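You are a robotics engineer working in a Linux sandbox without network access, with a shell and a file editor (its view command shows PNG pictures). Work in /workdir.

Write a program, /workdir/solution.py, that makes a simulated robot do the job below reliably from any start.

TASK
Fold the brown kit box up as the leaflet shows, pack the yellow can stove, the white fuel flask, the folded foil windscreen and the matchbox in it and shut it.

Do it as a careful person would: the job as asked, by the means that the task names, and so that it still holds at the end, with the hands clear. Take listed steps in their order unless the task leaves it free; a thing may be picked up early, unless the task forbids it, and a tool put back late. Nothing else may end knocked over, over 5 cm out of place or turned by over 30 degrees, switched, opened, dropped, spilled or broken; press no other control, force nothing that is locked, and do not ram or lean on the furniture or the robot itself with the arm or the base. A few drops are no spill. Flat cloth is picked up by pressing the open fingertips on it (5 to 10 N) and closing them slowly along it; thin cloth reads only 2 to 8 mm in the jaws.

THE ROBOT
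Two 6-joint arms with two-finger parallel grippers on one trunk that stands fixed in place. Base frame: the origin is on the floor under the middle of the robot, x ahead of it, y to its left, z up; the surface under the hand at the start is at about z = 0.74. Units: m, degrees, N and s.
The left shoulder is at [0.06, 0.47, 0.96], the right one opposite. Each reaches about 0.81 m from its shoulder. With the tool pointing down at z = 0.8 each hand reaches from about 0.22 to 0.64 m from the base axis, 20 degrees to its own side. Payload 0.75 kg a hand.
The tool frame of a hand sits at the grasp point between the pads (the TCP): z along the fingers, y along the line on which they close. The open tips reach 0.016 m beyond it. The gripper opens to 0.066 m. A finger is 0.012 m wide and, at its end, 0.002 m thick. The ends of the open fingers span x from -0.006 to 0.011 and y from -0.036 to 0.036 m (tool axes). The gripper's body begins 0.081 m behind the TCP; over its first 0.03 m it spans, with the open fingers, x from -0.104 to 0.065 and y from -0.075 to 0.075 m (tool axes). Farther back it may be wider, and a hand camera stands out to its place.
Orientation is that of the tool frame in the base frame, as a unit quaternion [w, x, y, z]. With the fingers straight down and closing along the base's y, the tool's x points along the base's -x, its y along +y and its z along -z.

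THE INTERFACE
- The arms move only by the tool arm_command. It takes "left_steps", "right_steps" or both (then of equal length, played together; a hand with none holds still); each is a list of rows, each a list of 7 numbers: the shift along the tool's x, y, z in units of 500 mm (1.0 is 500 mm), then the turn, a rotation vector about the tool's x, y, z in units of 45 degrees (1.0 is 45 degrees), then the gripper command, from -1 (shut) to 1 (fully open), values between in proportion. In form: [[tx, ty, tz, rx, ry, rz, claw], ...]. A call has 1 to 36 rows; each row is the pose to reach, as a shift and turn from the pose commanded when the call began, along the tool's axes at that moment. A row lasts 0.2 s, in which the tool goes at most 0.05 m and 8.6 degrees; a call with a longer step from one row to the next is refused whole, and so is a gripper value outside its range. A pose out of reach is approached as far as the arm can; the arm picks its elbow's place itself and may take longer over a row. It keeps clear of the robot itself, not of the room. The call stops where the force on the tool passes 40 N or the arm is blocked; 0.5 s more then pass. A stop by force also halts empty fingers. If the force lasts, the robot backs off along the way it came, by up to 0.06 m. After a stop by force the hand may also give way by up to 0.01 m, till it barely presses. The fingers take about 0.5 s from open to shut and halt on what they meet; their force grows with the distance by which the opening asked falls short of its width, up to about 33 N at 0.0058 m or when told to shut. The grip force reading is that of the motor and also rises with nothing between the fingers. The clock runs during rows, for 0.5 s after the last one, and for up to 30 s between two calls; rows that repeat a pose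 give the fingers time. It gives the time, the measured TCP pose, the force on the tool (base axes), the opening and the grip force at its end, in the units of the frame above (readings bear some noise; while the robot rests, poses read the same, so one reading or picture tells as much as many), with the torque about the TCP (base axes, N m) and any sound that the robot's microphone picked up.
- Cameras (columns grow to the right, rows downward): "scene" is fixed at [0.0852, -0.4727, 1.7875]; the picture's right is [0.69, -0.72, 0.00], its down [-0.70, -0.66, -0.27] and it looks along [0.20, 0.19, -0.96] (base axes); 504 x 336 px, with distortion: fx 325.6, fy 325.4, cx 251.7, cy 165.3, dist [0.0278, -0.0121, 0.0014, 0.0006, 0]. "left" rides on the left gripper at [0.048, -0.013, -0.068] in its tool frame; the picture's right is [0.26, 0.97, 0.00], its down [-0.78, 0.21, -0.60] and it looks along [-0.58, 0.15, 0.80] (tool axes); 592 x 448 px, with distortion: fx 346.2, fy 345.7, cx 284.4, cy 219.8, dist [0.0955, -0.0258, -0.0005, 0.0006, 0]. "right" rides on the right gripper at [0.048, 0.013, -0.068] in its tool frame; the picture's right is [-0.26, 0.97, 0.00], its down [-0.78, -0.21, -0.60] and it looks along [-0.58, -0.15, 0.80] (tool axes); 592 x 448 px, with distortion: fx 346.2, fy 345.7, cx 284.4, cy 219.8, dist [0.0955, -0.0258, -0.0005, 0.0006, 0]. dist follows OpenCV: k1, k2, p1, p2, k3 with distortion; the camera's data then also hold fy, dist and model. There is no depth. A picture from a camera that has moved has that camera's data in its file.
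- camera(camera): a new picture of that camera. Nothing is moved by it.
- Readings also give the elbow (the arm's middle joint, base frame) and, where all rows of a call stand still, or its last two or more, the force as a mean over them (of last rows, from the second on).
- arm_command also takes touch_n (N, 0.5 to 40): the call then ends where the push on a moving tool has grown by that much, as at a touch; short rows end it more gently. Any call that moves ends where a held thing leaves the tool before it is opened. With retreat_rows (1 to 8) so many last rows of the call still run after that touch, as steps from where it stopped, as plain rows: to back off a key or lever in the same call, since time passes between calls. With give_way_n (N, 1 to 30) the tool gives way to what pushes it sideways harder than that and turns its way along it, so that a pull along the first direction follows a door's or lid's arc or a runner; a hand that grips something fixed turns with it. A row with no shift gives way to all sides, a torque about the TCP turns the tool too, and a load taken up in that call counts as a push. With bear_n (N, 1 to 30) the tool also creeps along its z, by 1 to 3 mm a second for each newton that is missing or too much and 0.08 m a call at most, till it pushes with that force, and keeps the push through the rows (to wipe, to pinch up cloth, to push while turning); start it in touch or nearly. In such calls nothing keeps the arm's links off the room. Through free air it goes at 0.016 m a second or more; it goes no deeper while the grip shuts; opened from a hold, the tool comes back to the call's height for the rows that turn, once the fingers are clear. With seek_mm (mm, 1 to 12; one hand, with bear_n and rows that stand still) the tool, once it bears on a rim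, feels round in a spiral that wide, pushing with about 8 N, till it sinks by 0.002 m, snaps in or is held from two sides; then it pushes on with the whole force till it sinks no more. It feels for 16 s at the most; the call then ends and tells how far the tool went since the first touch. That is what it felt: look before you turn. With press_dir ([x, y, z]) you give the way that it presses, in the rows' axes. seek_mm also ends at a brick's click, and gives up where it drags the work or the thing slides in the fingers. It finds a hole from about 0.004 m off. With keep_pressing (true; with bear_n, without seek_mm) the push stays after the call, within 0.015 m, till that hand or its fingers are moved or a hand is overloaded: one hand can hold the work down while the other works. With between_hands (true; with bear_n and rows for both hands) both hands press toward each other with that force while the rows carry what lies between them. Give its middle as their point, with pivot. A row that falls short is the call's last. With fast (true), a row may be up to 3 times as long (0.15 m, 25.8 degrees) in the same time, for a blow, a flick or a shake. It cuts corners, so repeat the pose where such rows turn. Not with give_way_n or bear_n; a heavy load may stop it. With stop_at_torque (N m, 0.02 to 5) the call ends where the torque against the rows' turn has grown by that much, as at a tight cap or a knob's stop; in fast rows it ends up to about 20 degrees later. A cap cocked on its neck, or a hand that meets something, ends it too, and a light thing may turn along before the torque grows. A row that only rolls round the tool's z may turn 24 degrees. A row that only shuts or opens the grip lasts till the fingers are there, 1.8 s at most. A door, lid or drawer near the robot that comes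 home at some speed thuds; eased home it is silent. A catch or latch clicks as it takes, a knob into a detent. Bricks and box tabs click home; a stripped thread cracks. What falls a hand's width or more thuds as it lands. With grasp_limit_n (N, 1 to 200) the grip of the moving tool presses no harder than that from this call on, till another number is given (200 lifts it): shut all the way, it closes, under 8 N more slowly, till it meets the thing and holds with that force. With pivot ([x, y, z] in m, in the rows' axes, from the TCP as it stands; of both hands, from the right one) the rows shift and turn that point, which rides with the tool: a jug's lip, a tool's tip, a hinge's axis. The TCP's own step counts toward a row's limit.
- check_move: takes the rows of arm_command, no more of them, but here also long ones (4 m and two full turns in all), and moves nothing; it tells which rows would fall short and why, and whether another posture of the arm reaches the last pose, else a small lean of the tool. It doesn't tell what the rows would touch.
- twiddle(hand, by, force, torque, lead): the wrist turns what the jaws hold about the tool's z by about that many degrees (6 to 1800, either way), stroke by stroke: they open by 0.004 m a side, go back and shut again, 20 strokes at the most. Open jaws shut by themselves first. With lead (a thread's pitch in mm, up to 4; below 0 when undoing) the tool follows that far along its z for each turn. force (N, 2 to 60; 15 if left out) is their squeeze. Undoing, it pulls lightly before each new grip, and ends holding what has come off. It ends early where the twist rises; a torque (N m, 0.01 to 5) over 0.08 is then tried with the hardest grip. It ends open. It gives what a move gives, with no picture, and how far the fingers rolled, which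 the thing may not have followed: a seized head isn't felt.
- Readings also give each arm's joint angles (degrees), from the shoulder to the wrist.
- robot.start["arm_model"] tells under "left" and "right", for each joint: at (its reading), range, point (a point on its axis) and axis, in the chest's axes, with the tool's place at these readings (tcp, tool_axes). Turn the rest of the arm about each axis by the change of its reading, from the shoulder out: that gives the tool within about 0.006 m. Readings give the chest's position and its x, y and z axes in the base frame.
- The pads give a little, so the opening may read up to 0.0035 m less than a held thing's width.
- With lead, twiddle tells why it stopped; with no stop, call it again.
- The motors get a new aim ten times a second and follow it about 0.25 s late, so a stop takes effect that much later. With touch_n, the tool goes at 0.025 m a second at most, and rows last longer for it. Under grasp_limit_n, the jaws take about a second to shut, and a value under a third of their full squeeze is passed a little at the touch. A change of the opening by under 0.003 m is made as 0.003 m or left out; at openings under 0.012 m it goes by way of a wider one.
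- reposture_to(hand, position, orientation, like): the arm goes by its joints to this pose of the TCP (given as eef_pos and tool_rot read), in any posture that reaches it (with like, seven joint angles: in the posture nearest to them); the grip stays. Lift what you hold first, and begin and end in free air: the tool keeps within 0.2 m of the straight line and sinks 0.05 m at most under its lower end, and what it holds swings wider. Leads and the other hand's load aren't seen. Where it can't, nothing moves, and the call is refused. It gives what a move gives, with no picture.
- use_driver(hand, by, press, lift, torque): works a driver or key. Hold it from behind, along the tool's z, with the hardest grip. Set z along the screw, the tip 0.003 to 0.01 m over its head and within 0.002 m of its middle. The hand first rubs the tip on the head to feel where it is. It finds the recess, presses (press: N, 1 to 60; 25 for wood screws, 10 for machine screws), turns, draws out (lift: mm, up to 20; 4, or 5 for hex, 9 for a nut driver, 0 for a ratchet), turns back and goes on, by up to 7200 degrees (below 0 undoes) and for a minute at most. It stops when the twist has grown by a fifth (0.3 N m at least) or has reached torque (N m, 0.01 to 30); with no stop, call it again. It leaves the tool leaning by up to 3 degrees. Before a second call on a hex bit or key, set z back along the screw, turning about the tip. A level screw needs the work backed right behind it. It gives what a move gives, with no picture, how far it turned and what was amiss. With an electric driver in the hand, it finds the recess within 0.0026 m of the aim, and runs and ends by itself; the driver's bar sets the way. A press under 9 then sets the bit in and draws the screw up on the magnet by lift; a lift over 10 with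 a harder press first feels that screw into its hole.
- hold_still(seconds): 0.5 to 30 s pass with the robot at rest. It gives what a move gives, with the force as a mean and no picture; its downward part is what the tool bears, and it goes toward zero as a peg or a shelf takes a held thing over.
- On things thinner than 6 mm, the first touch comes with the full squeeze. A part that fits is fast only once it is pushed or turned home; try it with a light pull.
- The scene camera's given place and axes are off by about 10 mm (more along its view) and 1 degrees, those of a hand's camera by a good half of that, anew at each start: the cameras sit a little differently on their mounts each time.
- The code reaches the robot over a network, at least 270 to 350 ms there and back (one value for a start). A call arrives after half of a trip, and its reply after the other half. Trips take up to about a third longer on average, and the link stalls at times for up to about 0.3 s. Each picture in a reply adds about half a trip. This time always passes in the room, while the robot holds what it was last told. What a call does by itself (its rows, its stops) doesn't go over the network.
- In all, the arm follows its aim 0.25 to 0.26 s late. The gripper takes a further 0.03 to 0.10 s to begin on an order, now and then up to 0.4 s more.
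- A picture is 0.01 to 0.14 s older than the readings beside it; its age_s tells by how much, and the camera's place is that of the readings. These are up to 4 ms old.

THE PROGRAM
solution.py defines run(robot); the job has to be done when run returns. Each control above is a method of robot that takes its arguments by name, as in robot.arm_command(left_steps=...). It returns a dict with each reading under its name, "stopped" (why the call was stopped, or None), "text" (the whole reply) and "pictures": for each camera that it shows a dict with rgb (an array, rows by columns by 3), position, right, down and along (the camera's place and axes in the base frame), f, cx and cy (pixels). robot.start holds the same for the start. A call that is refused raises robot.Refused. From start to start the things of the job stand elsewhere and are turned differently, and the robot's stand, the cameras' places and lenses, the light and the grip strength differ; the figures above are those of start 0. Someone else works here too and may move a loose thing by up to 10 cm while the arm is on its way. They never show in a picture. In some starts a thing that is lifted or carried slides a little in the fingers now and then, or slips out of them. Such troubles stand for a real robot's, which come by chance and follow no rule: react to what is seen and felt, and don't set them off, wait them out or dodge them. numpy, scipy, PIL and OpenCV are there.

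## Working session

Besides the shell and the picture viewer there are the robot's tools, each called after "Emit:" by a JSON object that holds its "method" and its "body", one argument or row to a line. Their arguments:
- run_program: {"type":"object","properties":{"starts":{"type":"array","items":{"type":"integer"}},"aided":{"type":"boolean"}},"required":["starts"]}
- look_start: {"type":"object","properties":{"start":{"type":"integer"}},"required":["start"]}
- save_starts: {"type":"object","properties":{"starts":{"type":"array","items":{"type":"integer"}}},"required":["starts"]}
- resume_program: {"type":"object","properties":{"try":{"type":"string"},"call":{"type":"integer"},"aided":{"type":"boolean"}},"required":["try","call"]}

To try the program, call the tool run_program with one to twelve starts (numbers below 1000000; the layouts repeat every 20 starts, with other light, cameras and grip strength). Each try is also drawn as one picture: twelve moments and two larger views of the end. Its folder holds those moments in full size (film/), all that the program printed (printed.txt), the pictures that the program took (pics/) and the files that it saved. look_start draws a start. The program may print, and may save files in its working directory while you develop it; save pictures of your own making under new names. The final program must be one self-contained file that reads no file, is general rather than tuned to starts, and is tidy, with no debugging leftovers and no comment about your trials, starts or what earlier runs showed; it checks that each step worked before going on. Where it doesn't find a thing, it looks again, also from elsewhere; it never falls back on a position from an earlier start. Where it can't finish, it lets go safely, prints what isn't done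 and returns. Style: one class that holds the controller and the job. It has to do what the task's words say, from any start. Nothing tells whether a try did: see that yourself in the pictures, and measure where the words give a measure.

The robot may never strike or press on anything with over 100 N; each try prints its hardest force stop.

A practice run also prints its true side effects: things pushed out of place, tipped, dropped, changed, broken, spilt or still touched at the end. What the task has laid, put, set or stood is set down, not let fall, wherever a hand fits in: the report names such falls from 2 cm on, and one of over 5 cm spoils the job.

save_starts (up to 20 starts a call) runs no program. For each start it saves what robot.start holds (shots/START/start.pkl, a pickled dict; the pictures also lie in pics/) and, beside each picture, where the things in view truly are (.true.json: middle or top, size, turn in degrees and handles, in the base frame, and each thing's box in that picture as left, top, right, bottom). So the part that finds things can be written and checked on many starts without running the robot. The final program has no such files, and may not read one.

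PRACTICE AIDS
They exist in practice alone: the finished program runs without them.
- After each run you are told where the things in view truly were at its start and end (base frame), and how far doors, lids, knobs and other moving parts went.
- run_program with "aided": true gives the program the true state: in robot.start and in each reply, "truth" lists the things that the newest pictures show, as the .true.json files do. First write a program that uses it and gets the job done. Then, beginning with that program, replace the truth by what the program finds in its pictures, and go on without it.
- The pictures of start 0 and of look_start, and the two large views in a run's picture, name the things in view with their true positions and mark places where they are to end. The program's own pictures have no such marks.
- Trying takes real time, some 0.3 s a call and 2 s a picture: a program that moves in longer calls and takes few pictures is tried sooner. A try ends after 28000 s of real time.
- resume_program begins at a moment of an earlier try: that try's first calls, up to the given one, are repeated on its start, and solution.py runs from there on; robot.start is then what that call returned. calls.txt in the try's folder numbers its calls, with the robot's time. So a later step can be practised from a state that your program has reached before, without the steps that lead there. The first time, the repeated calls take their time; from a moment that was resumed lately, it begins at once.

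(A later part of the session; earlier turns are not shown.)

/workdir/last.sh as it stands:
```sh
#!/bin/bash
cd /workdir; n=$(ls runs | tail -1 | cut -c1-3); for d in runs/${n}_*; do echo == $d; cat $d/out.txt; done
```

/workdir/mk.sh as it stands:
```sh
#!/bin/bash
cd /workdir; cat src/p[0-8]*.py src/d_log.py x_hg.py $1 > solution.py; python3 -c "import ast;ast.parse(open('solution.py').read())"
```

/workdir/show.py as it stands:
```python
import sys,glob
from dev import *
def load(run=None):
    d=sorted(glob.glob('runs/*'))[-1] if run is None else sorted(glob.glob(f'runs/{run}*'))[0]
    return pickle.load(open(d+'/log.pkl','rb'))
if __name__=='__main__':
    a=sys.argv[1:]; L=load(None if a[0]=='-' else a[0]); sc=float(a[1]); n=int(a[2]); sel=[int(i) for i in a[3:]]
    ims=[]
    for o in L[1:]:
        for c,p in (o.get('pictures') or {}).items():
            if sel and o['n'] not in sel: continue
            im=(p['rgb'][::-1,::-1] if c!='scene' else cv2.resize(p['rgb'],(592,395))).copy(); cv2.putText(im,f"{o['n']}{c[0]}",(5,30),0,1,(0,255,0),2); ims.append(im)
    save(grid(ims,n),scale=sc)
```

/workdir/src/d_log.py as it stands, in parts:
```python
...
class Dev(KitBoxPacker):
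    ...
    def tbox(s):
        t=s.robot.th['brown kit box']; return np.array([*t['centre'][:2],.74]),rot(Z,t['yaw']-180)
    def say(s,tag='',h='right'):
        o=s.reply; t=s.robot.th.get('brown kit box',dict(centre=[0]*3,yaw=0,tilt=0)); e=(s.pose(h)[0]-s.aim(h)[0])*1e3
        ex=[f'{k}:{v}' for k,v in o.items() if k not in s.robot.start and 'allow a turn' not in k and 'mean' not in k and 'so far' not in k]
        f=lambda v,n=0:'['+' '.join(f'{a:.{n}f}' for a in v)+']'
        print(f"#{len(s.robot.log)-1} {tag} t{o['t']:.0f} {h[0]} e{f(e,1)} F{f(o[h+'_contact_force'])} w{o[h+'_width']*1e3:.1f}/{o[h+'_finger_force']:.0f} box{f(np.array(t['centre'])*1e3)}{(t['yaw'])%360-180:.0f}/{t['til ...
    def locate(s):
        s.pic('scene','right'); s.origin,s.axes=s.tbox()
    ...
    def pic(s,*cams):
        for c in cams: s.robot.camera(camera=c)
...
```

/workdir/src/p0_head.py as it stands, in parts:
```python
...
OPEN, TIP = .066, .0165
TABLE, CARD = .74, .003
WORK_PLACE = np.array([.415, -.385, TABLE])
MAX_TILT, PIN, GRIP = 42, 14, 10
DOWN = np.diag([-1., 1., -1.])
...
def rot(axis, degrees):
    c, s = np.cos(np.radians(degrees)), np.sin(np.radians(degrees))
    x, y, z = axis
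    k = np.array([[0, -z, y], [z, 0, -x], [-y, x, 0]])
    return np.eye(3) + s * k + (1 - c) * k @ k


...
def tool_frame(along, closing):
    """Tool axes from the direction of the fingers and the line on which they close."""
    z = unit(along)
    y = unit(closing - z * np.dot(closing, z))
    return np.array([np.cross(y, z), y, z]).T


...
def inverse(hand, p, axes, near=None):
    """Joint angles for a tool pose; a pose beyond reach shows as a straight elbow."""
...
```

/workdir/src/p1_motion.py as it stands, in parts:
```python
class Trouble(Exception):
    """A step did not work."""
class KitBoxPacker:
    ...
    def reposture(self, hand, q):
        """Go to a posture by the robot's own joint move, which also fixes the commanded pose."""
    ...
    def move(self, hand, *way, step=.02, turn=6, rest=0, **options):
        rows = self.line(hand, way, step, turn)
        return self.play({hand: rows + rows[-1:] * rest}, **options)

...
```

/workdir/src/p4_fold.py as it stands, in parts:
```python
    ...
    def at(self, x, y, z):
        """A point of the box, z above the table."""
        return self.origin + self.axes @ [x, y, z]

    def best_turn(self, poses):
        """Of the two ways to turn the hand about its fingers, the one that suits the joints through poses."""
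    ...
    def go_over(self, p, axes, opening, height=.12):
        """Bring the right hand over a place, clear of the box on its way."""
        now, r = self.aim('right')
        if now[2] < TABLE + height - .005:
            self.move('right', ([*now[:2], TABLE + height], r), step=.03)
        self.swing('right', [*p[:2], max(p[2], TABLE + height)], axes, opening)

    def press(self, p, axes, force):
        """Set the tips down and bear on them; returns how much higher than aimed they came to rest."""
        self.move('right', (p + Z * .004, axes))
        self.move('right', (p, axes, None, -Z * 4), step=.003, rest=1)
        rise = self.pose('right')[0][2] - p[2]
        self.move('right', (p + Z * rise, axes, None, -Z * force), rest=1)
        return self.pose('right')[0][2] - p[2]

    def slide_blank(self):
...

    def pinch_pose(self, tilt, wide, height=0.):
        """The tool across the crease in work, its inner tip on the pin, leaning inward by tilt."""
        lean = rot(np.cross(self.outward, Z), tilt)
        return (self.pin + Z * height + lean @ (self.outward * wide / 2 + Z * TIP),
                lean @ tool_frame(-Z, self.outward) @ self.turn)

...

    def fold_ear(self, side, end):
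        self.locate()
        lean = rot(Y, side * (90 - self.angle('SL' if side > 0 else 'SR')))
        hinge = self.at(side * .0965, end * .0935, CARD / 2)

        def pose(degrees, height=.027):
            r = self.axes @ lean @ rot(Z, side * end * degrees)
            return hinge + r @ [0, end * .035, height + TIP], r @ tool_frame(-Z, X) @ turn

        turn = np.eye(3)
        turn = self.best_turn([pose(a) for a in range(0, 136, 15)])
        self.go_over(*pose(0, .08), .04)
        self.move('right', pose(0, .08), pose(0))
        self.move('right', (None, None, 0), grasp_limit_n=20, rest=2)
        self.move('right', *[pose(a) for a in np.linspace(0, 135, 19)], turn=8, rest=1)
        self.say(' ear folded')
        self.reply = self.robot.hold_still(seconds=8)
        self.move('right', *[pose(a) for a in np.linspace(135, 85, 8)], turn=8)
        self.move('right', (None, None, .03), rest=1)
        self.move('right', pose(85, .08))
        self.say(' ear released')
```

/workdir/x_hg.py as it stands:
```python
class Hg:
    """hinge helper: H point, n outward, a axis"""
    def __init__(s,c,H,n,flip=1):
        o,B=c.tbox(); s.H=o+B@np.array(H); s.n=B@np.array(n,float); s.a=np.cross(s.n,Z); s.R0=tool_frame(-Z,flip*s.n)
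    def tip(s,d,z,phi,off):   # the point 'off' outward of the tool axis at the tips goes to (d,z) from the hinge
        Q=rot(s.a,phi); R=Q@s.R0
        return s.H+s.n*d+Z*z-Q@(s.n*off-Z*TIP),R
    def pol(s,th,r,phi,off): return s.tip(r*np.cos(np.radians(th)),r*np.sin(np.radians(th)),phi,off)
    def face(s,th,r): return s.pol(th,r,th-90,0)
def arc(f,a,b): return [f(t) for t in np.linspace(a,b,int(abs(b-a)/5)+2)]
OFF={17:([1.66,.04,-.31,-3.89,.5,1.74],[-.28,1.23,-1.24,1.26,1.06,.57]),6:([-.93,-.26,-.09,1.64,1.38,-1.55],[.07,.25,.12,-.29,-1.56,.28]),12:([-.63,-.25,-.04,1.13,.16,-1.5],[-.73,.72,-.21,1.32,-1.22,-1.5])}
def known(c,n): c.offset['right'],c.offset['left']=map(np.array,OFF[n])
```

```bash
cd /workdir; cat e8.py; cat runs/017_start17/out.txt | head -50; cat > lg.py <<'E'
import sys
from show import *
L=load(None if sys.argv[1]=='-' else sys.argv[1]); a,b=map(int,sys.argv[2:4]); h=sys.argv[4] if len(sys.argv)>4 else 'right'
np.set_printoptions(precision=2,suppress=True,linewidth=200)
for o in L[a:b+1]:
    if 't' not in o or h+'_eef_pos' not in o: print(o['n'],o['call']); continue
    print(o['n'],o['call'][:4],'t%.1f'%o['t'],(np.array(o[h+'_eef_pos'])*1e3).round(1),'F',o[h+'_contact_force'],'T',o[h+'_wrist_torque'],'w%.1f/%.0f'%(o[h+'_width']*1e3,o[h+'_finger_force']),np.delete(o[h+'_joint angles'],2),o.get('stopped') or '')
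E
python3 lg.py - 20 34; python3 lg.py - 86 98
```

```text
def job(c):
    known(c,17); h='right'
    c.reposture(h,inverse(h,np.array([.40,-.40,.86]),DOWN)); c.locate()
    for name,hinge,outward,L in(('SL',(.0965,.0),X,.0525),('SR',(-.0965,.0),-X,.0525)):
      first=True
      for back,f,grip in((0,15,6),(.6,15,6),(1.2,15,6),(0,15,12),(.6,15,12),(1.2,15,12),(.6,15,20),(.6,8,6)):
        c.locate(); rise=0; inside=.008
        turn=c.best_turn([c.pinch_pose(hinge,outward,inside,0,t,.05) for t in range(0,43,6)])
        n=c.axes@outward; about=np.cross(n,Z); out=[]
        def pose(t,w,z=0.):
            p,r=c.pinch_pose(hinge,outward,inside,z+rise,t,w); return p,r@turn
        tq=lambda:c.reply['right_wrist_torque']@about
        def say(tag):
            p,r=c.pose(h); w=c.reply['right_width']; y=r[:,1]*np.sign(r[:,1]@n); i,o=p+r[:,2]*TIP-y*w/2,p+r[:,2]*TIP+y*w/2; H=c.tbox()[0]+c.axes@[*hinge,0]
            out.append(f"{tag} t{np.degrees(np.arcsin(r[:,2]@n)):.1f} q{tq():.1f} i{(i-H)@n*1e3:.0f},{(i-H)[2]*1e3:.1f} o{(o-H)@n*1e3:.0f},{(o-H)[2]*1e3:.1f} g{c.reply['right_finger_force']:.0f}")
        p,r=pose(-4.5,.066)
        if first: c.go_over(p,r,.066); first=False
        c.move(h,(*pose(-4.5,.066,.012),.066))
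        rise=c.press(p,r,f)-.002; q0=tq()
        for t in np.arange(-3.9,1,.6):
            c.move(h,pose(t,.066),rest=1)
            if q0-tq()>.45: break
        say(f'{t:.1f}')
        t-=back
        if back: c.move(h,pose(t,.066),rest=1); say('|b')
        c.move(h,(*pose(t,.061),.055),grasp_limit_n=grip,rest=3); say('|c')
        c.move(h,*[(*pose(a,.060),.049) for a in np.arange(t,0,.5)],(*pose(9,.060),.049))
        print(name,back,f,grip,*out,'=>',round(c.angle(name)),file=c.robot.out,flush=True)
        c.move(h,(*pose(0,.06),.05),(*pose(0,.066),.066),(None,None,None,np.zeros(3)),pose(0,.066,.015))
SL 0 15 6 -2.7 t-2.8 q-0.4 i-10,3.6 o55,0.4 g0 |c t-2.8 q-0.5 i-10,3.7 o52,0.7 g6 => 13
SL 0.6 15 6 -2.7 t-2.3 q-0.6 i-6,3.7 o59,1.0 g0 |b t-2.8 q0.6 i-6,3.6 o59,0.4 g0 |c t-3.0 q-0.5 i-6,3.6 o52,0.5 g4 => 13
SL 1.2 15 6 -2.7 t-2.3 q-0.5 i-7,3.6 o59,1.0 g0 |b t-3.5 q0.8 i-6,4.3 o59,0.3 g0 |c t-2.8 q-0.4 i-1,3.7 o55,0.9 g0 => 12
SL 0 15 12 -2.7 t-2.4 q-0.5 i-7,3.6 o59,0.8 g0 |c t-2.3 q-0.6 i-7,3.7 o52,1.3 g13 => 0
SL 0.6 15 12 -2.7 t-2.4 q-0.6 i-7,3.5 o59,0.7 g0 |b t-3.0 q0.7 i-6,3.5 o59,0.1 g0 |c t-2.6 q-0.2 i-6,3.8 o52,1.1 g9 => 12
SL 1.2 15 12 -2.7 t-2.3 q-0.5 i-6,3.7 o59,1.0 g0 |b t-3.2 q0.7 i-6,4.0 o59,0.3 g0 |c t-3.1 q-0.1 i-3,3.7 o53,0.8 g0 => 11
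SL 0.6 15 20 -2.7 t-2.5 q-0.5 i-6,3.7 o59,0.8 g0 |b t-3.1 q0.7 i-6,3.8 o59,0.3 g0 |c t-2.5 q-0.2 i-2,3.6 o53,1.2 g1 => 12
SL 0.6 8 6 -2.7 t-2.5 q-0.2 i-7,3.7 o58,0.9 g0 |b t-3.2 q0.4 i-7,4.0 o58,0.4 g0 |c t-2.9 q-0.4 i-4,3.8 o52,1.0 g0 => 11
SR 0 15 6 0.9 t0.8 q-0.1 i-9,40.6 o57,41.5 g0 |c t0.8 q-0.1 i-6,40.7 o49,41.4 g0 => 0
SR 0.6 15 6 0.9 t1.0 q-0.1 i-8,24.3 o58,25.5 g0 |b t0.9 q0.2 i-5,23.5 o61,24.6 g0 |c t0.6 q-0.1 i-4,24.1 o50,24.7 g0 => 0
SR 1.2 15 6 0.9 t1.4 q-0.1 i-8,23.8 o58,25.4 g0 |b t0.1 q0.1 i-6,24.4 o60,24.5 g0 |c t0.4 q-0.1 i-5,24.0 o49,24.3 g0 => 0
SR 0 15 12 0.9 t2.3 q-0.1 i-7,23.6 o59,26.3 g0 |c t2.3 q-0.1 i-4,23.2 o50,25.4 g0 => 0
SR 0.6 15 12 0.9 t1.9 q-0.1 i-8,20.4 o58,22.6 g0 |b t1.6 q0.1 i-5,19.3 o61,21.1 g0 |c t1.2 q-0.1 i-5,20.4 o49,21.6 g0 => 0
SR 1.2 15 12 0.9 t1.7 q-0.1 i-8,21.2 o58,23.2 g0 |b t0.7 q0.1 i-6,21.7 o60,22.5 g0 |c t0.6 q-0.1 i-4,21.1 o49,21.7 g0 => 0
SR 0.6 15 20 0.9 t1.7 q-0.1 i-8,21.3 o58,23.3 g0 |b t1.6 q0.1 i-5,20.3 o61,22.1 g0 |c t1.2 q-0.1 i-5,22.0 o50,23.2 g0 => 0
SR 0.6 8 6 0.9 t0.9 q-0.1 i-8,20.0 o57,21.0 g0 |b t0.8 q0.1 i-5,18.7 o61,19.6 g0 |c t0.4 q-0.1 i-6,19.6 o50,20.0 g0 => 0
20 camera
21 camera
22 arm_ t31.2 [ 538.5 -344.3  856.9] F [-10.7, -3.0, 0.5] T [-0.06, -0.13, -0.08] w66.0/0 [ 13.2  34.5  78.5   4.1  67.2 -77.8] 
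23 arm_ t33.0 [ 539.6 -343.1  760.6] F [-9.5, -1.4, 3.3] T [-0.03, 0.05, -0.09] w66.0/0 [ 13.1  46.5  76.6   5.   61.1 -78.8] 
24 arm_ t34.0 [ 540.5 -342.8  759.5] F [-11.6, -1.5, 5.2] T [-0.06, -0.15, -0.04] w65.8/0 [ 13.   46.9  76.2   5.2  61.2 -79.1] 
25 arm_ t35.5 [ 541.1 -342.7  759.4] F [-10.0, -1.9, 14.4] T [-0.06, -0.07, -0.14] w64.9/0 [ 13.   46.9  76.1   5.2  61.1 -79.1] 
26 arm_ t37.2 [ 540.8 -342.8  759.4] F [-1.2, 1.3, 10.8] T [0.07, -0.31, -0.01] w65.3/0 [ 13.   46.9  76.2   5.   61.1 -79.1] 
27 arm_ t38.5 [ 540.  -343.2  758.5] F [5.4, 1.6, 12.6] T [-0.01, -0.37, 0.11] w65.8/0 [ 13.1  46.2  77.7   4.8  59.2 -78.9] 
28 arm_ t39.8 [ 539.7 -343.4  758.2] F [6.4, 1.4, 11.5] T [0.03, -0.4, 0.04] w65.8/0 [ 13.2  45.9  78.4   4.6  58.3 -78.9] 
29 arm_ t41.0 [ 539.5 -343.6  758.4] F [8.1, 1.7, 12.2] T [0.04, 0.37, 0.1] w65.8/0 [ 13.3  45.5  79.    4.3  57.6 -78.3] 
30 arm_ t42.3 [ 540.  -343.4  758.2] F [-10.4, -1.4, 18.8] T [-0.12, -0.68, -0.08] w65.3/0 [ 13.2  46.1  77.8   4.4  59.  -78.4] 
31 arm_ t44.0 [ 536.4 -343.7  758.3] F [9.2, 1.6, 12.3] T [-0.02, 0.41, 0.16] w54.7/8 [ 13.2  45.4  79.3   4.6  58.1 -78.4] 
32 arm_ t47.8 [ 521.1 -352.9  767.3] F [7.8, 4.5, 9.5] T [-0.07, 0.25, -0.09] w46.7/0 [ 17.2  31.6 110.6 -28.7  14.8 -43.7] 
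33 arm_ t50.6 [ 537.1 -344.6  759.6] F [-9.4, -0.6, 12.6] T [-0.1, 0.25, 0.0] w64.2/1 [ 13.5  43.7  82.3   3.7  53.9 -77.9] 
34 arm_ t51.9 [ 536.8 -344.7  759.7] F [0.3, 0.1, -4.6] T [0.05, -0.09, 0.09] w63.9/0 [ 13.5  43.9  82.    3.8  54.5 -77.9] 
86 arm_ t134.0 [ 265.  -348.7  858.6] F [5.6, 1.8, -1.1] T [-0.06, 0.04, 0.16] w66.0/0 [ 28.1  -7.5 141.2   4.1  46.1 -63.4] 
87 arm_ t135.9 [ 262.4 -355.5  761.5] F [1.9, -0.4, 3.2] T [0.0, 0.08, 0.02] w66.0/0 [ 30.4  11.3 148.6  -3.8  16.6 -53.6] 
88 arm_ t136.9 [ 262.2 -355.6  758.9] F [1.8, -1.4, 8.6] T [-0.09, 0.31, 0.03] w66.0/0 [ 30.4  11.9 148.6  -4.1  16.  -53.5] 
89 arm_ t138.7 [ 262.1 -355.6  758.9] F [-1.8, -1.0, 5.4] T [-0.04, 0.24, 0.09] w65.8/0 [ 30.4  11.9 148.7  -4.   15.8 -53.6] stopped in row 3 (right hand): the force on the tool passed its limit at 46 N (the readings are from after the stop); the commanded pose is now the measured one
90 arm_ t140.5 [ 262.1 -355.6  758.7] F [-7.3, -6.0, 22.7] T [-0.02, 0.7, 0.19] w66.0/0 [ 30.7  12.  148.5  -5.   16.3 -52.2] 
91 arm_ t141.8 [ 262.2 -355.5  758.4] F [-9.7, -5.0, 32.3] T [0.12, 0.93, 0.14] w66.0/0 [ 30.8  12.3 148.   -5.2  17.1 -51.7] 
92 arm_ t143.0 [ 262.6 -355.3  758.1] F [-8.8, -4.0, 27.4] T [0.03, 0.79, 0.23] w66.0/0 [ 30.3  12.6 147.5  -2.9  17.8 -54.6] 
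93 arm_ t144.3 [ 262.8 -355.2  757.8] F [-6.6, -3.8, 20.1] T [0.07, 0.48, 0.17] w66.0/0 [ 30.   12.8 147.2  -1.7  18.4 -56. ] 
94 arm_ t145.5 [ 263.5 -354.9  757.8] F [-10.1, -4.0, 20.5] T [-0.1, -0.75, -0.05] w65.1/0 [ 29.7  12.9 146.8  -0.5  18.9 -57. ] 
95 arm_ t146.8 [ 263.6 -355.1  757.7] F [2.6, -0.6, 18.9] T [-0.06, 0.87, 0.16] w66.0/0 [ 29.8  12.8 147.2  -1.1  18.1 -56.2] 
96 arm_ t148.5 [ 266.3 -354.8  758. ] F [-9.5, -2.6, 20.4] T [0.08, -0.56, -0.04] w56.1/10 [ 29.5  13.  146.6  -1.1  18.6 -56.6] 
97 arm_ t152.7 [ 279.  -347.4  771.8] F [-15.3, -5.1, 22.2] T [-0.07, -0.6, -0.29] w54.7/9 [ 19.8  24.8 124.9  14.2  56.5 -79. ] 
98 hold t155.5 [ 279.3 -347.4  771.8] F [-13.5, -4.7, 22.8] T [-0.15, -0.6, -0.27] w54.7/9 [ 19.8  24.8 124.8  14.2  56.6 -79. ] 
```

```bash
cd /workdir; python3 - <<'E'
s=open('src/p4_fold.py').read()
a=s.index('    def pinch_pose'); b=s.index('    def fold_ear')
new='''    def tip_pose(self, point, tilt, off):
        """The tool across the crease in work, leaning inward by tilt, with the spot that lies
        so far outward of the middle between its tips at the point."""
        lean = rot(np.cross(self.outward, Z), tilt)
        return point + lean @ (Z * TIP - self.outward * off), lean @ tool_frame(-Z, self.outward) @ self.turn

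    def tip_now(self, off):
        p, axes = self.pose('right')
        return p + axes[:, 2] * TIP + axes[:, 1] * np.sign(axes[:, 1] @ self.outward) * off

    def catch_flat(self, edge, wide):
        """Bring the outer tip against the edge of a flat panel and the inner one down on the card;
        returns the tilt at which both bear."""
        about, tilt = np.cross(self.outward, Z), -6
        spot = edge + self.outward * .006
        self.move('right', (*self.tip_pose(spot + Z * .01, tilt, wide / 2), wide))
        self.move('right', (*self.tip_pose(spot, tilt, wide / 2), None, -Z * 3), step=.003, rest=1)
        spot = edge - self.outward * .006 + Z * (self.tip_now(wide / 2) - edge)[2]
        self.move('right', self.tip_pose(spot, tilt, wide / 2), step=.004, rest=1)
        self.tips('pushed')
        spot = self.tip_now(wide / 2)
        self.move('right', (*self.tip_pose(spot, tilt, wide / 2), None, -Z * PIN), rest=1)
        self.tips('pressed')
        first = self.reply['right_wrist_torque'] @ about
        while tilt < 1 and first - self.reply['right_wrist_torque'] @ about < .45:
            tilt += .5
            self.move('right', self.tip_pose(spot, tilt, wide / 2), rest=1)
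        self.tips(f'level {tilt}')
        self.pin = spot - rot(about, tilt) @ self.outward * wide
        return tilt

    def catch_raised(self, edge, wide):
        """Bring the outer finger against the edge of a raised panel and the inner tip down on the card."""
        spot = edge + Z * (CARD + .003)
        self.move('right', (*self.tip_pose(spot + self.outward * .007, 0, wide / 2), wide))
        self.move('right', self.tip_pose(spot - self.outward * .002, 0, wide / 2), step=.004)
        self.pin = edge + Z * CARD - self.outward * (wide + .002)
        self.pin[2] += self.press(*self.tip_pose(self.pin, 0, -wide / 2), PIN)
        self.tips('pressed')
        return 0

    def stroke(self, hinge, length, angle, goal):
        """Pin the card inside the crease, catch the panel's edge and swing it up toward the goal angle."""
        def span(degrees, tilt):
            """The opening at which the outer finger meets the panel."""
            a, t = np.radians([degrees, tilt])
            if degrees - tilt < 90:
                return inside * np.cos(t) + length * np.cos(a - t) + CARD / 2 * np.sin(a - t)
            return (inside * np.sin(a) + CARD * (.5 - .5 * np.cos(a))) / np.sin(a - t)

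        flat, inside = angle < 7, 0
        reach = span(angle, 0)
        inside = .01 if flat else min(OPEN - .002 - reach, .035)
        wide, edge = reach + inside, hinge + self.outward * reach
        self.turn = np.eye(3)
        self.turn = self.best_turn([self.tip_pose(edge, t, 0) for t in range(0, MAX_TILT + 1, 6)])
        self.go_over(*self.tip_pose(edge + self.outward * .007, 0, wide / 2), wide)
        tilt = self.catch_flat(edge, wide) if flat else self.catch_raised(edge, wide)
        self.move('right', (*self.tip_pose(self.pin, tilt, .0005 - wide / 2), wide - .007), grasp_limit_n=GRIP, rest=3)
        self.tips('closed')
        way = [(0, t, wide) for t in np.arange(tilt + .5, .5, .5)] if flat else []
        steepest = min(MAX_TILT, np.degrees(np.arcsin(min(.55 * length / inside, 1))))
        goal = min(goal, 90 + steepest + np.degrees(np.arcsin(min((inside * np.cos(np.radians(steepest)) - CARD) / length, 1))))
        up_the_finger = length * np.sin(np.radians(angle))
        for degrees in np.linspace(angle, goal, int((goal - angle) / 5) + 2)[1:]:
            x, z = inside + length * np.cos(np.radians(degrees)), length * np.sin(np.radians(degrees))
            rolling = np.degrees(np.arctan2(z, x) - np.arcsin(min(up_the_finger / np.hypot(x, z), 1)))
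            if rolling > steepest and degrees - steepest < 52:
                break
            tilt = min(max(tilt, rolling if degrees - tilt < 60 else 0, degrees - 65), steepest)
            way.append((degrees, tilt, span(degrees, tilt)))
        for part in np.array_split(way, 1 if flat else (len(way) + 7) // 8):
            rows = [(*self.tip_pose(self.pin, t, .0005 - w / 2), w - (.008 if a - t < 55 else .005)) for a, t, w in part]
            self.move('right', *rows, turn=4, rest=1, grasp_limit_n=GRIP if part[-1][0] < 110 else 20)
            angle, tilt, wide = part[-1]
            self.say(f' to {angle:.0f} tilt {tilt:.0f} w {wide*1e3:.0f}')
        if goal > 20:
            self.reply = self.robot.hold_still(seconds=8)
        wide = self.reply['right_width']
        self.move('right', *[(*self.tip_pose(self.pin, tilt * (1 - s), -w / 2), w, -Z * 6)
                             for s, w in zip(np.linspace(0, 1, 12), np.linspace(wide, OPEN, 12))][1:], turn=4)
        self.move('right', (*self.tip_pose(self.pin + Z * .005, 0, -OPEN / 2), None, np.zeros(3)),
                  self.tip_pose(self.pin + Z * .01 + self.outward * .004, 0, -OPEN / 2),
                  self.tip_pose(self.pin + Z * .08 + self.outward * .004, 0, -OPEN / 2))
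        self.say(' released')

    def fold_up(self, name, crease, outward, length, rest, goal):
        """Fold the panel of that length up from the crease, stroke by stroke, till it rests at that angle."""
        for _ in range(8):
            self.locate()
            angle = self.angle(name)
            if angle > rest:
                return
            self.outward = self.axes @ outward
            self.stroke(self.at(*crease, 0), length, max(angle, 0), goal)
        raise Trouble(f'the {name} does not stay up')

'''
open('src/p4_fold.py','w').write(s[:a]+new+s[b:])
s=open('src/p0_head.py').read().replace('42, 14, 10','42, 14, 8'); open('src/p0_head.py','w').write(s)
s=open('src/d_log.py').read()
s=s.replace("    def locate(s):","""    def tips(s,tag):
        p,r=s.pose('right'); w=s.reply['right_width']; n=s.outward; o,B=s.tbox(); i,u=s.tip_now(-w/2)-o,s.tip_now(w/2)-o
        print(f"  {tag} t{np.degrees(np.arcsin(r[:,2]@n)):.1f} q{s.reply['right_wrist_torque']@np.cross(n,Z):.1f} F{s.reply['right_contact_force'][2]:.0f} i{i@n*1e3:.1f},{i[2]*1e3:.1f} o{u@n*1e3:.1f},{u[2]*1e3:.1f} g{s.reply['right_finger_force']:.0f}",'STOP' if s.reply['stopped'] else '',end=';',file=s.robot.out)
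    def locate(s):""")
open('src/d_log.py','w').write(s)
E
cat > e9.py <<'E'
def job(c):
    known(c,17); h='right'
    c.reposture(h,inverse(h,np.array([.36,-.40,.95]),DOWN)); c.locate()
    for name,crease,outward,L in (('SL',(.0965,.03),X,.0525),('SR',(-.0965,.03),-X,.0525),('I+T',(0,.153),Y,.053),('fl',(0,-.332),-Y,.0455),('wL',(.092,-.25),X,.0425),('wR',(-.092,-.25),-X,.0425)):
        c.locate(); c.slide_blank()
        for err in (0,.003,-.003):
            c.locate(); c.outward=c.axes@outward
            c.stroke(c.at(*crease,0)+c.outward*err,L,0,9)
            c.robot.shown={}
    c.go_over(c.at(0,0,.2),DOWN,OPEN); c.pic('right','scene'); c.say('end')
E
./mk.sh e9.py
```

```text
(no output)
```

Emit:
{"method": "run_program", "body": {
  "starts": [17],
  "aided": true
}}

```text
start 17: the program ran to its end; ended at 667 s after 387 calls; force stops 0; side effects: none; picture: runs/019_start17/film.png
truly, at the start (base frame, m): brown kit box middle [0.409, -0.329, 0.741], turned -179.0 degrees; yellow can stove middle [0.402, -0.044, 0.772], turned 110.0 degrees; brown kit box inside top [0.409, -0.331, 0.743], turned -179.0 degrees; white fuel flask middle [0.473, 0.025, 0.761], turned 110.0 degrees; folded foil windscreen middle [0.553, 0.054, 0.758], turned 110.0 degrees; matchbox middle [0.373, 0.036, 0.757], turned -160.0 degrees; brown kit box front wall middle [0.407, -0.206, 0.741], turned to -0.0 degrees (shut 90.0, open 0.0); brown kit box wall top middle [0.406, -0.176, 0.741], turned to -0.0 degrees (shut 90.0, open 0.0); brown kit box right side middle [0.286, -0.331, 0.741], turned to 0.0 degrees (shut 90.0, open 0.0); brown kit box inner wall middle [0.405, -0.146, 0.741], turned to -0.0 degrees (shut 90.0, open 0.0);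 brown kit box right front ear middle [0.284, -0.209, 0.741], turned to -0.0 degrees (shut 90.0, open 0.0); brown kit box left side middle [0.532, -0.326, 0.741], turned to 0.0 degrees (shut 90.0, open 0.0); brown kit box left front ear middle [0.53, -0.204, 0.741], turned to -0.0 degrees (shut 90.0, open 0.0); brown kit box back wall middle [0.412, -0.452, 0.741], turned to -0.0 degrees (shut 90.0, open 0.0); brown kit box right back ear middle [0.289, -0.454, 0.741], turned to 0.0 degrees (shut 90.0, open 0.0); brown kit box left back ear middle [0.535, -0.449, 0.741], turned to 0.0 degrees (shut 90.0, open 0.0)
truly, at the end (base frame, m): brown kit box middle [0.426, -0.381, 0.742], turned -178.0 degrees; yellow can stove middle [0.402, -0.044, 0.772], turned 110.0 degrees; brown kit box inside top [0.426, -0.382, 0.743], turned -178.0 degrees; white fuel flask middle [0.473, 0.025, 0.761], turned 110.0 degrees; folded foil windscreen middle [0.553, 0.054, 0.758], turned 110.0 degrees; matchbox middle [0.373, 0.036, 0.757], turned -160.0 degrees; brown kit box right side middle [0.303, -0.384, 0.742], turned to 0.0 degrees (shut 90.0, open 0.0); brown kit box back wall middle [0.429, -0.504, 0.741], turned to -0.0 degrees (shut 90.0, open 0.0); brown kit box front wall middle [0.422, -0.257, 0.742], turned to 0.0 degrees (shut 90.0, open 0.0); brown kit box left side middle [0.549, -0.377, 0.742], turned to 0.0 degrees (shut 90.0, open 0.0); brown kit box wall top middle [0.422, -0.227, 0.742], turned to 0.4 degrees (shut 90.0, open 0.0); brown kit box right front ear middle [0.3, -0.261, 0.742], turned to 0.0 degrees (shut 90.0, open 0.0); brown kit box left back ear middle [0.552, -0.5, 0.742], turned to 0.0 degrees (shut 90.0, open 0.0); brown kit box left front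 ear middle [0.545, -0.255, 0.742], turned to 0.0 degrees (shut 90.0, open 0.0); brown kit box inner wall middle [0.421, -0.198, 0.742], turned to 0.5 degrees (shut 90.0, open 0.0); brown kit box lid middle [0.432, -0.622, 0.741], turned to 0.0 degrees (shut 90.0, open 0.0)
truly, parts that move: brown kit box front wall turns from 90 (shut) to 0 (open) degrees: -0 at the start, -0 to 0.1 on the way, 0 at the end; brown kit box wall top turns from 90 (shut) to 0 (open) degrees: -0 at the start, -0 to 6.7 on the way, 0.4 at the end; brown kit box right side turns from 90 (shut) to 0 (open) degrees: 0 at the start, 0 to 9.5 on the way, 0 at the end; brown kit box inner wall turns from 90 (shut) to 0 (open) degrees: -0 at the start, -0 to 6.1 on the way, 0.5 at the end; brown kit box right front ear turns from 90 (shut) to 0 (open) degrees: -0 at the start, -0 to -0 on the way, 0 at the end; brown kit box left side turns from 90 (shut) to 0 (open) degrees: 0 at the start, 0 to 12.4 on the way, 0 at the end; brown kit box left front ear turns from 90 (shut) to 0 (open) degrees: -0 at the start, -0 to -0 on the way, 0 at the end; brown kit box back wall turns from 90 (shut) to 0 (open) degrees: -0 at the start, -0 to -0 on the way, -0 at the end
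```

```bash
cd /workdir; ./last.sh | grep -v released
```

```text
== runs/019_start17
#10 slid t12 r e[-3.2 10.4 -0.6] F[2 6 12] w66.0/0 box[414 -368 741]1/0  
#18 slid t24 r e[-2.9 10.3 0.0] F[4 6 11] w66.0/0 box[416 -382 741]0/0  
  pushed t-5.2 q0.1 F1 i85.4,6.8 o148.6,1.0 g1 ;  pressed t-6.1 q0.7 F20 i86.7,7.1 o148.5,0.5 g0 ;  level -3.0 t-2.9 q-0.4 F11 i85.9,3.7 o148.6,0.5 g0 ;  closed t-2.8 q-0.4 F12 i85.9,3.9 o148.1,0.9 g8 ;#36  to 9 tilt 8 w 62 t56 r e[0.2 -0.5 -0.3] F[11 3 11] w61.9/6 box[415 -382 741]0/0 SL=12 
  pushed t-5.3 q0.1 F1 i88.1,6.7 o150.6,0.9 g2 ;  pressed t-5.9 q0.6 F19 i89.7,7.1 o150.8,0.7 g0 ;  level -2.5 t-2.5 q-0.6 F13 i88.8,3.8 o150.8,1.1 g0 ;  closed t-2.2 q-0.6 F13 i88.7,3.8 o148.4,1.5 g9 ;#55  to 9 tilt 8 w 62 t91 r e[-0.1 -0.8 -0.0] F[10 1 12] w59.3/8 box[414 -382 741]0/0 SL=12 
  pushed t-5.2 q0.1 F2 i84.9,6.8 o148.1,1.1 g1 ;  pressed t-5.8 q0.4 F19 i87.0,6.9 o148.8,0.6 g0 ;  level -2.5 t-2.5 q-0.5 F12 i86.1,3.8 o148.8,1.1 g0 ;  closed t-2.5 q-0.5 F13 i86.2,4.0 o148.5,1.3 g8 ;#74  to 9 tilt 8 w 62 t126 r e[0.3 -0.7 -0.2] F[10 2 12] w61.9/7 box[407 -384 741]1/0 SL=12 
  pushed t-3.6 q0.9 F30 i93.8,4.4 o158.6,0.4 g6 ;  pressed t-5.7 q0.3 F5 i96.7,6.8 o158.7,0.6 g0 ;  level -2.5 t-2.3 q-0.7 F21 i96.1,3.0 o158.7,0.5 g0 ;  closed t-2.2 q-0.6 F19 i96.6,3.2 o153.0,1.0 g0 ;#95  to 9 tilt 8 w 62 t158 r e[1.7 0.1 -0.3] F[-5 -1 17] w52.9/0 box[405 -384 742]1/0  
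  pushed t-3.5 q0.7 F25 i97.4,4.1 o162.2,0.1 g7 ;  pressed t-5.6 q0.1 F4 i100.1,6.7 o162.4,0.6 g0 ;  level -2.0 t-1.9 q-0.8 F22 i99.6,3.0 o161.7,0.9 g0 ;  closed t-1.7 q-0.6 F20 i99.9,3.1 o155.8,1.4 g0 ;#115  to 9 tilt 8 w 62 t189 r e[1.5 -0.0 0.4] F[-6 -1 21] w55.2/0 box[406 -384 742]1/0  
  pushed t-3.7 q0.8 F29 i92.3,4.6 o156.8,0.5 g7 ;  pressed t-5.8 q0.3 F7 i94.8,6.8 o156.8,0.5 g0 ;  level -2.5 t-2.3 q-0.6 F17 i94.5,2.9 o156.7,0.4 g0 ;  closed t-2.2 q-0.5 F14 i94.9,2.8 o151.5,0.7 g1 ;#134  to 9 tilt 8 w 62 t219 r e[1.3 0.0 -0.4] F[-6 1 17] w54.3/2 box[407 -385 741]1/0 SR=10 
  pushed t-5.6 q0.1 F0 i145.7,8.2 o208.8,2.0 g1 ;  pressed t-5.9 q0.5 F18 i146.6,8.3 o208.6,1.9 g0 ;  level -2.0 t-2.1 q-0.6 F10 i145.6,4.3 o208.6,2.0 g0 ;  closed t-2.2 q-0.3 F9 i145.2,4.5 o207.7,2.2 g9 ;#156  to 9 tilt 8 w 63 t259 r e[-0.7 -0.1 0.0] F[6 7 10] w62.1/7 box[408 -391 742]1/0 T=6 I=5 
  pushed t-6.0 q0.1 F-0 i143.7,9.0 o208.4,2.2 g1 ;  pressed t-6.1 q0.5 F14 i144.3,9.0 o208.3,2.1 g0 ;  level -2.0 t-2.2 q-0.6 F10 i143.5,4.2 o208.0,1.7 g0 ;  closed t-2.2 q-0.5 F11 i143.4,4.4 o207.5,2.0 g9 ;#176  to 9 tilt 8 w 63 t294 r e[-1.0 -0.5 -0.4] F[6 7 11] w63.7/7 box[409 -392 742]2/0 T=7 I=6 
  pushed t-5.9 q0.2 F-1 i145.5,8.5 o208.7,2.0 g1 ;  pressed t-6.2 q0.3 F14 i146.3,8.5 o208.5,1.8 g0 ;  level -2.0 t-2.2 q-0.5 F10 i145.5,4.3 o208.4,1.9 g0 ;  closed t-2.1 q-0.4 F9 i145.5,4.2 o208.0,1.9 g8 ;#196  to 9 tilt 8 w 63 t330 r e[-1.0 -0.0 -0.2] F[8 7 9] w62.1/7 box[408 -401 742]3/0 T=6 I=6 
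#206 slid t346 r e[-2.1 -14.4 0.3] F[-10 -8 22] w64.9/0 box[422 -387 741]2/0  
  pushed t-5.5 q0.0 F-1 i323.3,5.9 o377.5,0.7 g1 ;  pressed t-5.7 q0.5 F16 i325.0,5.7 o378.6,0.3 g0 ;  level -2.5 t-2.5 q-0.5 F11 i321.9,2.9 o378.7,0.5 g0 ;  closed t-2.4 q-0.4 F9 i322.2,2.9 o378.1,0.5 g7 ;#225  to 9 tilt 7 w 55 t379 r e[-0.5 0.4 -0.3] F[6 -5 10] w55.4/6 box[422 -386 742]2/0 fl=12 
  pushed t-5.6 q0.0 F-1 i324.4,5.9 o380.3,0.4 g2 ;  pressed t-5.7 q0.5 F16 i325.4,5.6 o380.3,0.1 g0 ;  level -3.0 t-2.9 q-0.3 F10 i325.0,2.7 o380.3,-0.2 g0 ;  closed t-2.8 q-0.4 F10 i325.5,2.9 o377.9,0.3 g9 ;#243  to 9 tilt 7 w 55 t412 r e[-0.2 0.4 -0.5] F[6 -7 8] w52.2/7 box[422 -386 742]2/0 fl=12 
  pushed t-5.5 q0.1 F-1 i323.7,5.7 o377.9,0.4 g1 ;  pressed t-6.0 q0.5 F19 i323.8,6.0 o378.7,0.2 g0 ;  level -2.5 t-2.8 q-0.5 F12 i322.5,2.8 o379.0,0.0 g1 ;  closed t-2.6 q-0.2 F10 i322.6,2.8 o377.9,0.3 g6 ;#262  to 9 tilt 7 w 55 t448 r e[-1.2 1.3 0.2] F[4 -4 13] w55.0/10 box[421 -376 742]1/0 fl=12 
  pushed t-5.7 q-0.0 F-0 i81.1,5.5 o133.9,0.2 g1 ;  pressed t-6.6 q0.5 F18 i81.9,5.8 o133.5,-0.2 g0 ;  level -3.0 t-3.4 q-0.1 F12 i81.0,3.2 o133.6,0.1 g0 ;  closed t-3.3 q-0.4 F11 i81.1,3.2 o133.0,0.2 g7 ;#282  to 9 tilt 7 w 52 t484 r e[0.4 -0.5 -0.1] F[10 -3 11] w51.3/6 box[419 -374 742]1/0 wL=12 
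  pushed t-5.9 q-0.0 F-1 i83.8,5.8 o135.7,0.4 g2 ;  pressed t-6.5 q0.5 F17 i85.0,5.6 o135.8,-0.1 g0 ;  level -3.0 t-3.3 q0.0 F10 i84.0,3.2 o135.6,0.2 g0 ;  closed t-3.1 q-0.4 F9 i83.9,3.1 o135.1,0.4 g9 ;#300  to 9 tilt 7 w 52 t518 r e[0.0 -0.0 -0.3] F[11 -2 9] w50.8/7 box[415 -373 742]0/0 wL=12 
  pushed t-6.0 q0.0 F0 i80.1,5.8 o133.4,0.2 g1 ;  pressed t-6.3 q0.5 F18 i81.7,5.7 o133.6,-0.0 g0 ;  level -2.5 t-2.9 q-0.5 F10 i80.8,2.8 o133.6,0.1 g0 ;  closed t-2.7 q-0.4 F10 i80.7,2.8 o133.1,0.3 g9 ;#319  to 9 tilt 7 w 52 t552 r e[0.9 -0.2 0.3] F[11 -3 10] w52.2/7 box[410 -371 742]-1/0 wL=12 
#329 slid t571 r e[-4.2 10.6 -0.8] F[-8 7 17] w65.3/3 box[417 -381 741]-1/0  
  pushed t-3.7 q0.5 F16 i88.7,3.3 o143.5,-0.2 g6 ;  pressed t-5.3 q0.2 F3 i91.7,4.9 o144.2,-0.0 g0 ;  level -3.5 t-2.6 q-0.4 F11 i91.0,2.6 o143.9,0.1 g0 ;  closed t-2.6 q-0.4 F9 i91.2,2.5 o136.9,0.4 g0 ;#346  to 9 tilt 7 w 52 t598 r e[0.5 -0.2 -0.4] F[-5 4 12] w45.3/0 box[417 -382 742]-1/0  
  pushed t-5.2 q-0.1 F3 i81.8,6.2 o134.5,1.5 g0 ;  pressed t-5.1 q0.0 F-1 i83.5,6.1 o136.2,1.4 g0 ;  level -3.0 t-1.5 q-0.5 F15 i87.4,2.5 o139.8,1.1 g0 ;  closed t-1.8 q-0.0 F11 i88.0,2.5 o134.9,1.1 g0 ;#364  to 9 tilt 7 w 52 t627 r e[-3.5 0.5 -1.4] F[-8 4 13] w46.0/7 box[419 -382 742]-1/0 wR=11 
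  pushed t-5.2 q-0.1 F3 i79.1,5.6 o130.9,0.9 g0 ;  pressed t-5.1 q0.2 F2 i81.7,5.0 o133.0,0.3 g0 ;  level -3.5 t-2.4 q-0.3 F8 i81.5,2.6 o133.5,0.4 g0 ;  closed t-2.5 q-0.3 F12 i81.9,2.5 o129.6,0.4 g6 ;#381  to 9 tilt 7 w 52 t655 r e[-2.4 0.6 -1.3] F[-7 4 11] w46.7/7 box[424 -381 742]1/0 wR=11 
#387 end t666 r e[1.1 -0.4 0.2] F[-7 -2 -1] w64.4/0 box[426 -381 742]2/0  
```

```bash
cd /workdir; python3 - <<'E'
s=open('src/p4_fold.py').read()
old=s[s.index("        spot = edge - self.outward * .006 + Z"):s.index("        self.tips('pushed')")]
new='''        spot = edge - self.outward * .005 + Z * (self.tip_now(wide / 2) - edge)[2]
        for lift in (.0005, .0015, .0025):
            self.move('right', (*self.tip_pose(spot + Z * lift, tilt, wide / 2), None, np.zeros(3)), step=.004, rest=1)
            if (self.tip_now(wide / 2) - spot) @ self.outward < .003:
                break
'''
s=s.replace(old,new)
s=s.replace("""        spot = self.tip_now(wide / 2)
        self.move('right', (*self.tip_pose(spot, tilt""","""        spot[:2] = self.tip_now(wide / 2)[:2]
        self.move('right', (*self.tip_pose(spot, tilt""")
old=s[s.index("        self.move('right', (*self.tip_pose(self.pin, tilt, .0005"):s.index("        self.tips('closed')")]
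new='''        for _ in range(3):
            self.move('right', (*self.tip_pose(self.pin, tilt, .0005 - wide / 2), wide - .006), grasp_limit_n=GRIP, rest=3)
            if self.reply['right_finger_force'] > 3 or inside < .007:
                break
            inside, wide = inside - .005, wide - .005
        inside += np.clip(self.reply['right_width'] + .001 - wide, -.005, 0)
        wide = reach + inside
'''
s=s.replace(old,new)
open('src/p4_fold.py','w').write(s)
E
cat > e7.py <<'E'
def job(c):
    known(c,17); h='right'
    c.reposture(h,inverse(h,np.array([.36,-.40,.95]),DOWN)); c.locate()
    c.slide_blank()
    c.fold_up('SL',(.0965,.03),X,.0525,78,150)
    c.slide_blank()
    c.fold_up('SR',(-.0965,.03),-X,.0525,78,150)
    c.slide_blank()
    for side,end in((1,1),(1,-1),(-1,-1),(-1,1)): c.fold_ear(side,end)
    c.go_over(c.at(0,0,.2),DOWN,OPEN); c.pic('right','scene'); c.say('end')
E
./mk.sh e7.py
```

```text
(no output)
```

Emit:
{"method": "run_program", "body": {
  "starts": [17],
  "aided": true
}}

```text
start 17: the program crashed; ended at 368 s after 164 calls; force stops 0; side effects: none; picture: runs/020_start17/film.png
truly, at the start (base frame, m): brown kit box middle [0.409, -0.329, 0.741], turned -179.0 degrees; yellow can stove middle [0.402, -0.044, 0.772], turned 110.0 degrees; brown kit box inside top [0.409, -0.331, 0.743], turned -179.0 degrees; white fuel flask middle [0.473, 0.025, 0.761], turned 110.0 degrees; folded foil windscreen middle [0.553, 0.054, 0.758], turned 110.0 degrees; matchbox middle [0.373, 0.036, 0.757], turned -160.0 degrees; brown kit box front wall middle [0.407, -0.206, 0.741], turned to -0.0 degrees (shut 90.0, open 0.0); brown kit box wall top middle [0.406, -0.176, 0.741], turned to -0.0 degrees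 (shut 90.0, open 0.0); brown kit box right side middle [0.286, -0.331, 0.741], turned to 0.0 degrees (shut 90.0, open 0.0); brown kit box inner wall middle [0.405, -0.146, 0.741], turned to -0.0 degrees (shut 90.0, open 0.0); brown kit box right front ear middle [0.284, -0.209, 0.741], turned to -0.0 degrees (shut 90.0, open 0.0); brown kit box left side middle [0.532, -0.326, 0.741], turned to 0.0 degrees (shut 90.0, open 0.0); brown kit box left front ear middle [0.53, -0.204, 0.741], turned to -0.0 degrees (shut 90.0, open 0.0); brown kit box back wall middle [0.412, -0.452, 0.741], turned to -0.0 degrees (shut 90.0, open 0.0); brown kit box right back ear middle [0.289, -0.454, 0.741], turned to 0.0 degrees (shut 90.0, open 0.0); brown kit box left back ear middle [0.535, -0.449, 0.741], turned to 0.0 degrees (shut 90.0, open 0.0)
truly, at the end (base frame, m): brown kit box middle [0.365, -0.392, 0.742], turned -178.0 degrees; yellow can stove middle [0.402, -0.044, 0.772], turned 110.0 degrees; brown kit box inside top [0.365, -0.394, 0.743], turned -178.0 degrees; white fuel flask middle [0.473, 0.025, 0.761], turned 110.0 degrees; folded foil windscreen middle [0.553, 0.054, 0.758], turned 110.0 degrees; matchbox middle [0.373, 0.036, 0.757], turned -160.0 degrees; brown kit box left side middle [0.481, -0.387, 0.76], turned to 43.1 degrees (shut 90.0, open 0.0); brown kit box left front ear middle [0.475, -0.265, 0.76], turned to -0.0 degrees (shut 90.0, open 0.0); brown kit box left back ear middle [0.486, -0.51, 0.76], turned to 0.0 degrees (shut 90.0, open 0.0); brown kit box front wall middle [0.359, -0.269, 0.742], turned to 0.0 degrees (shut 90.0, open 0.0); brown kit box wall top middle [0.358, -0.239, 0.742], turned to -0.0 degrees (shut 90.0, open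 0.0); brown kit box inner wall middle [0.357, -0.21, 0.742], turned to -0.0 degrees (shut 90.0, open 0.0); box leaflet middle [0.719, -0.344, 0.873], turned -87.0 degrees; brown kit box right side middle [0.242, -0.398, 0.742], turned to 0.0 degrees (shut 90.0, open 0.0); brown kit box right front ear middle [0.237, -0.275, 0.742], turned to 0.0 degrees (shut 90.0, open 0.0); brown kit box left lid wing middle [0.488, -0.632, 0.742], turned to 0.0 degrees (shut 90.0, open 0.0)
truly, parts that move: brown kit box front wall turns from 90 (shut) to 0 (open) degrees: -0 at the start, -0 to 0.1 on the way, 0 at the end; brown kit box wall top turns from 90 (shut) to 0 (open) degrees: -0 at the start, -0 to -0 on the way, -0 at the end; brown kit box right side turns from 90 (shut) to 0 (open) degrees: 0 at the start, 0 to 0 on the way, 0 at the end; brown kit box inner wall turns from 90 (shut) to 0 (open) degrees: -0 at the start, -0 to -0 on the way, -0 at the end; brown kit box right front ear turns from 90 (shut) to 0 (open) degrees: -0 at the start, -0 to -0 on the way, 0 at the end; brown kit box left side turns from 90 (shut) to 0 (open) degrees: 0 at the start, 0 to 76.1 on the way, 43.1 at the end; brown kit box left front ear turns from 90 (shut) to 0 (open) degrees: -0 at the start, -0 to -0 on the way, -0 at the end; brown kit box back wall turns from 90 (shut) to 0 (open) degrees: -0 at the start, -0 to -0 on the way, 0 at the end
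Traceback (most recent call last):
  File "solution.py", line 449, in run
    try: job(c)
         ~~~^^^
  File "solution.py", line 467, in job
    c.fold_up('SL',(.0965,.03),X,.0525,78,150)
    ~~~~~~~~~^^^^^^^^^^^^^^^^^^^^^^^^^^^^^^^^^
  File "solution.py", line 391, in fold_up
    raise Trouble(f'the {name} does not stay up')
<run_path>.Trouble: the SL does not stay up
```

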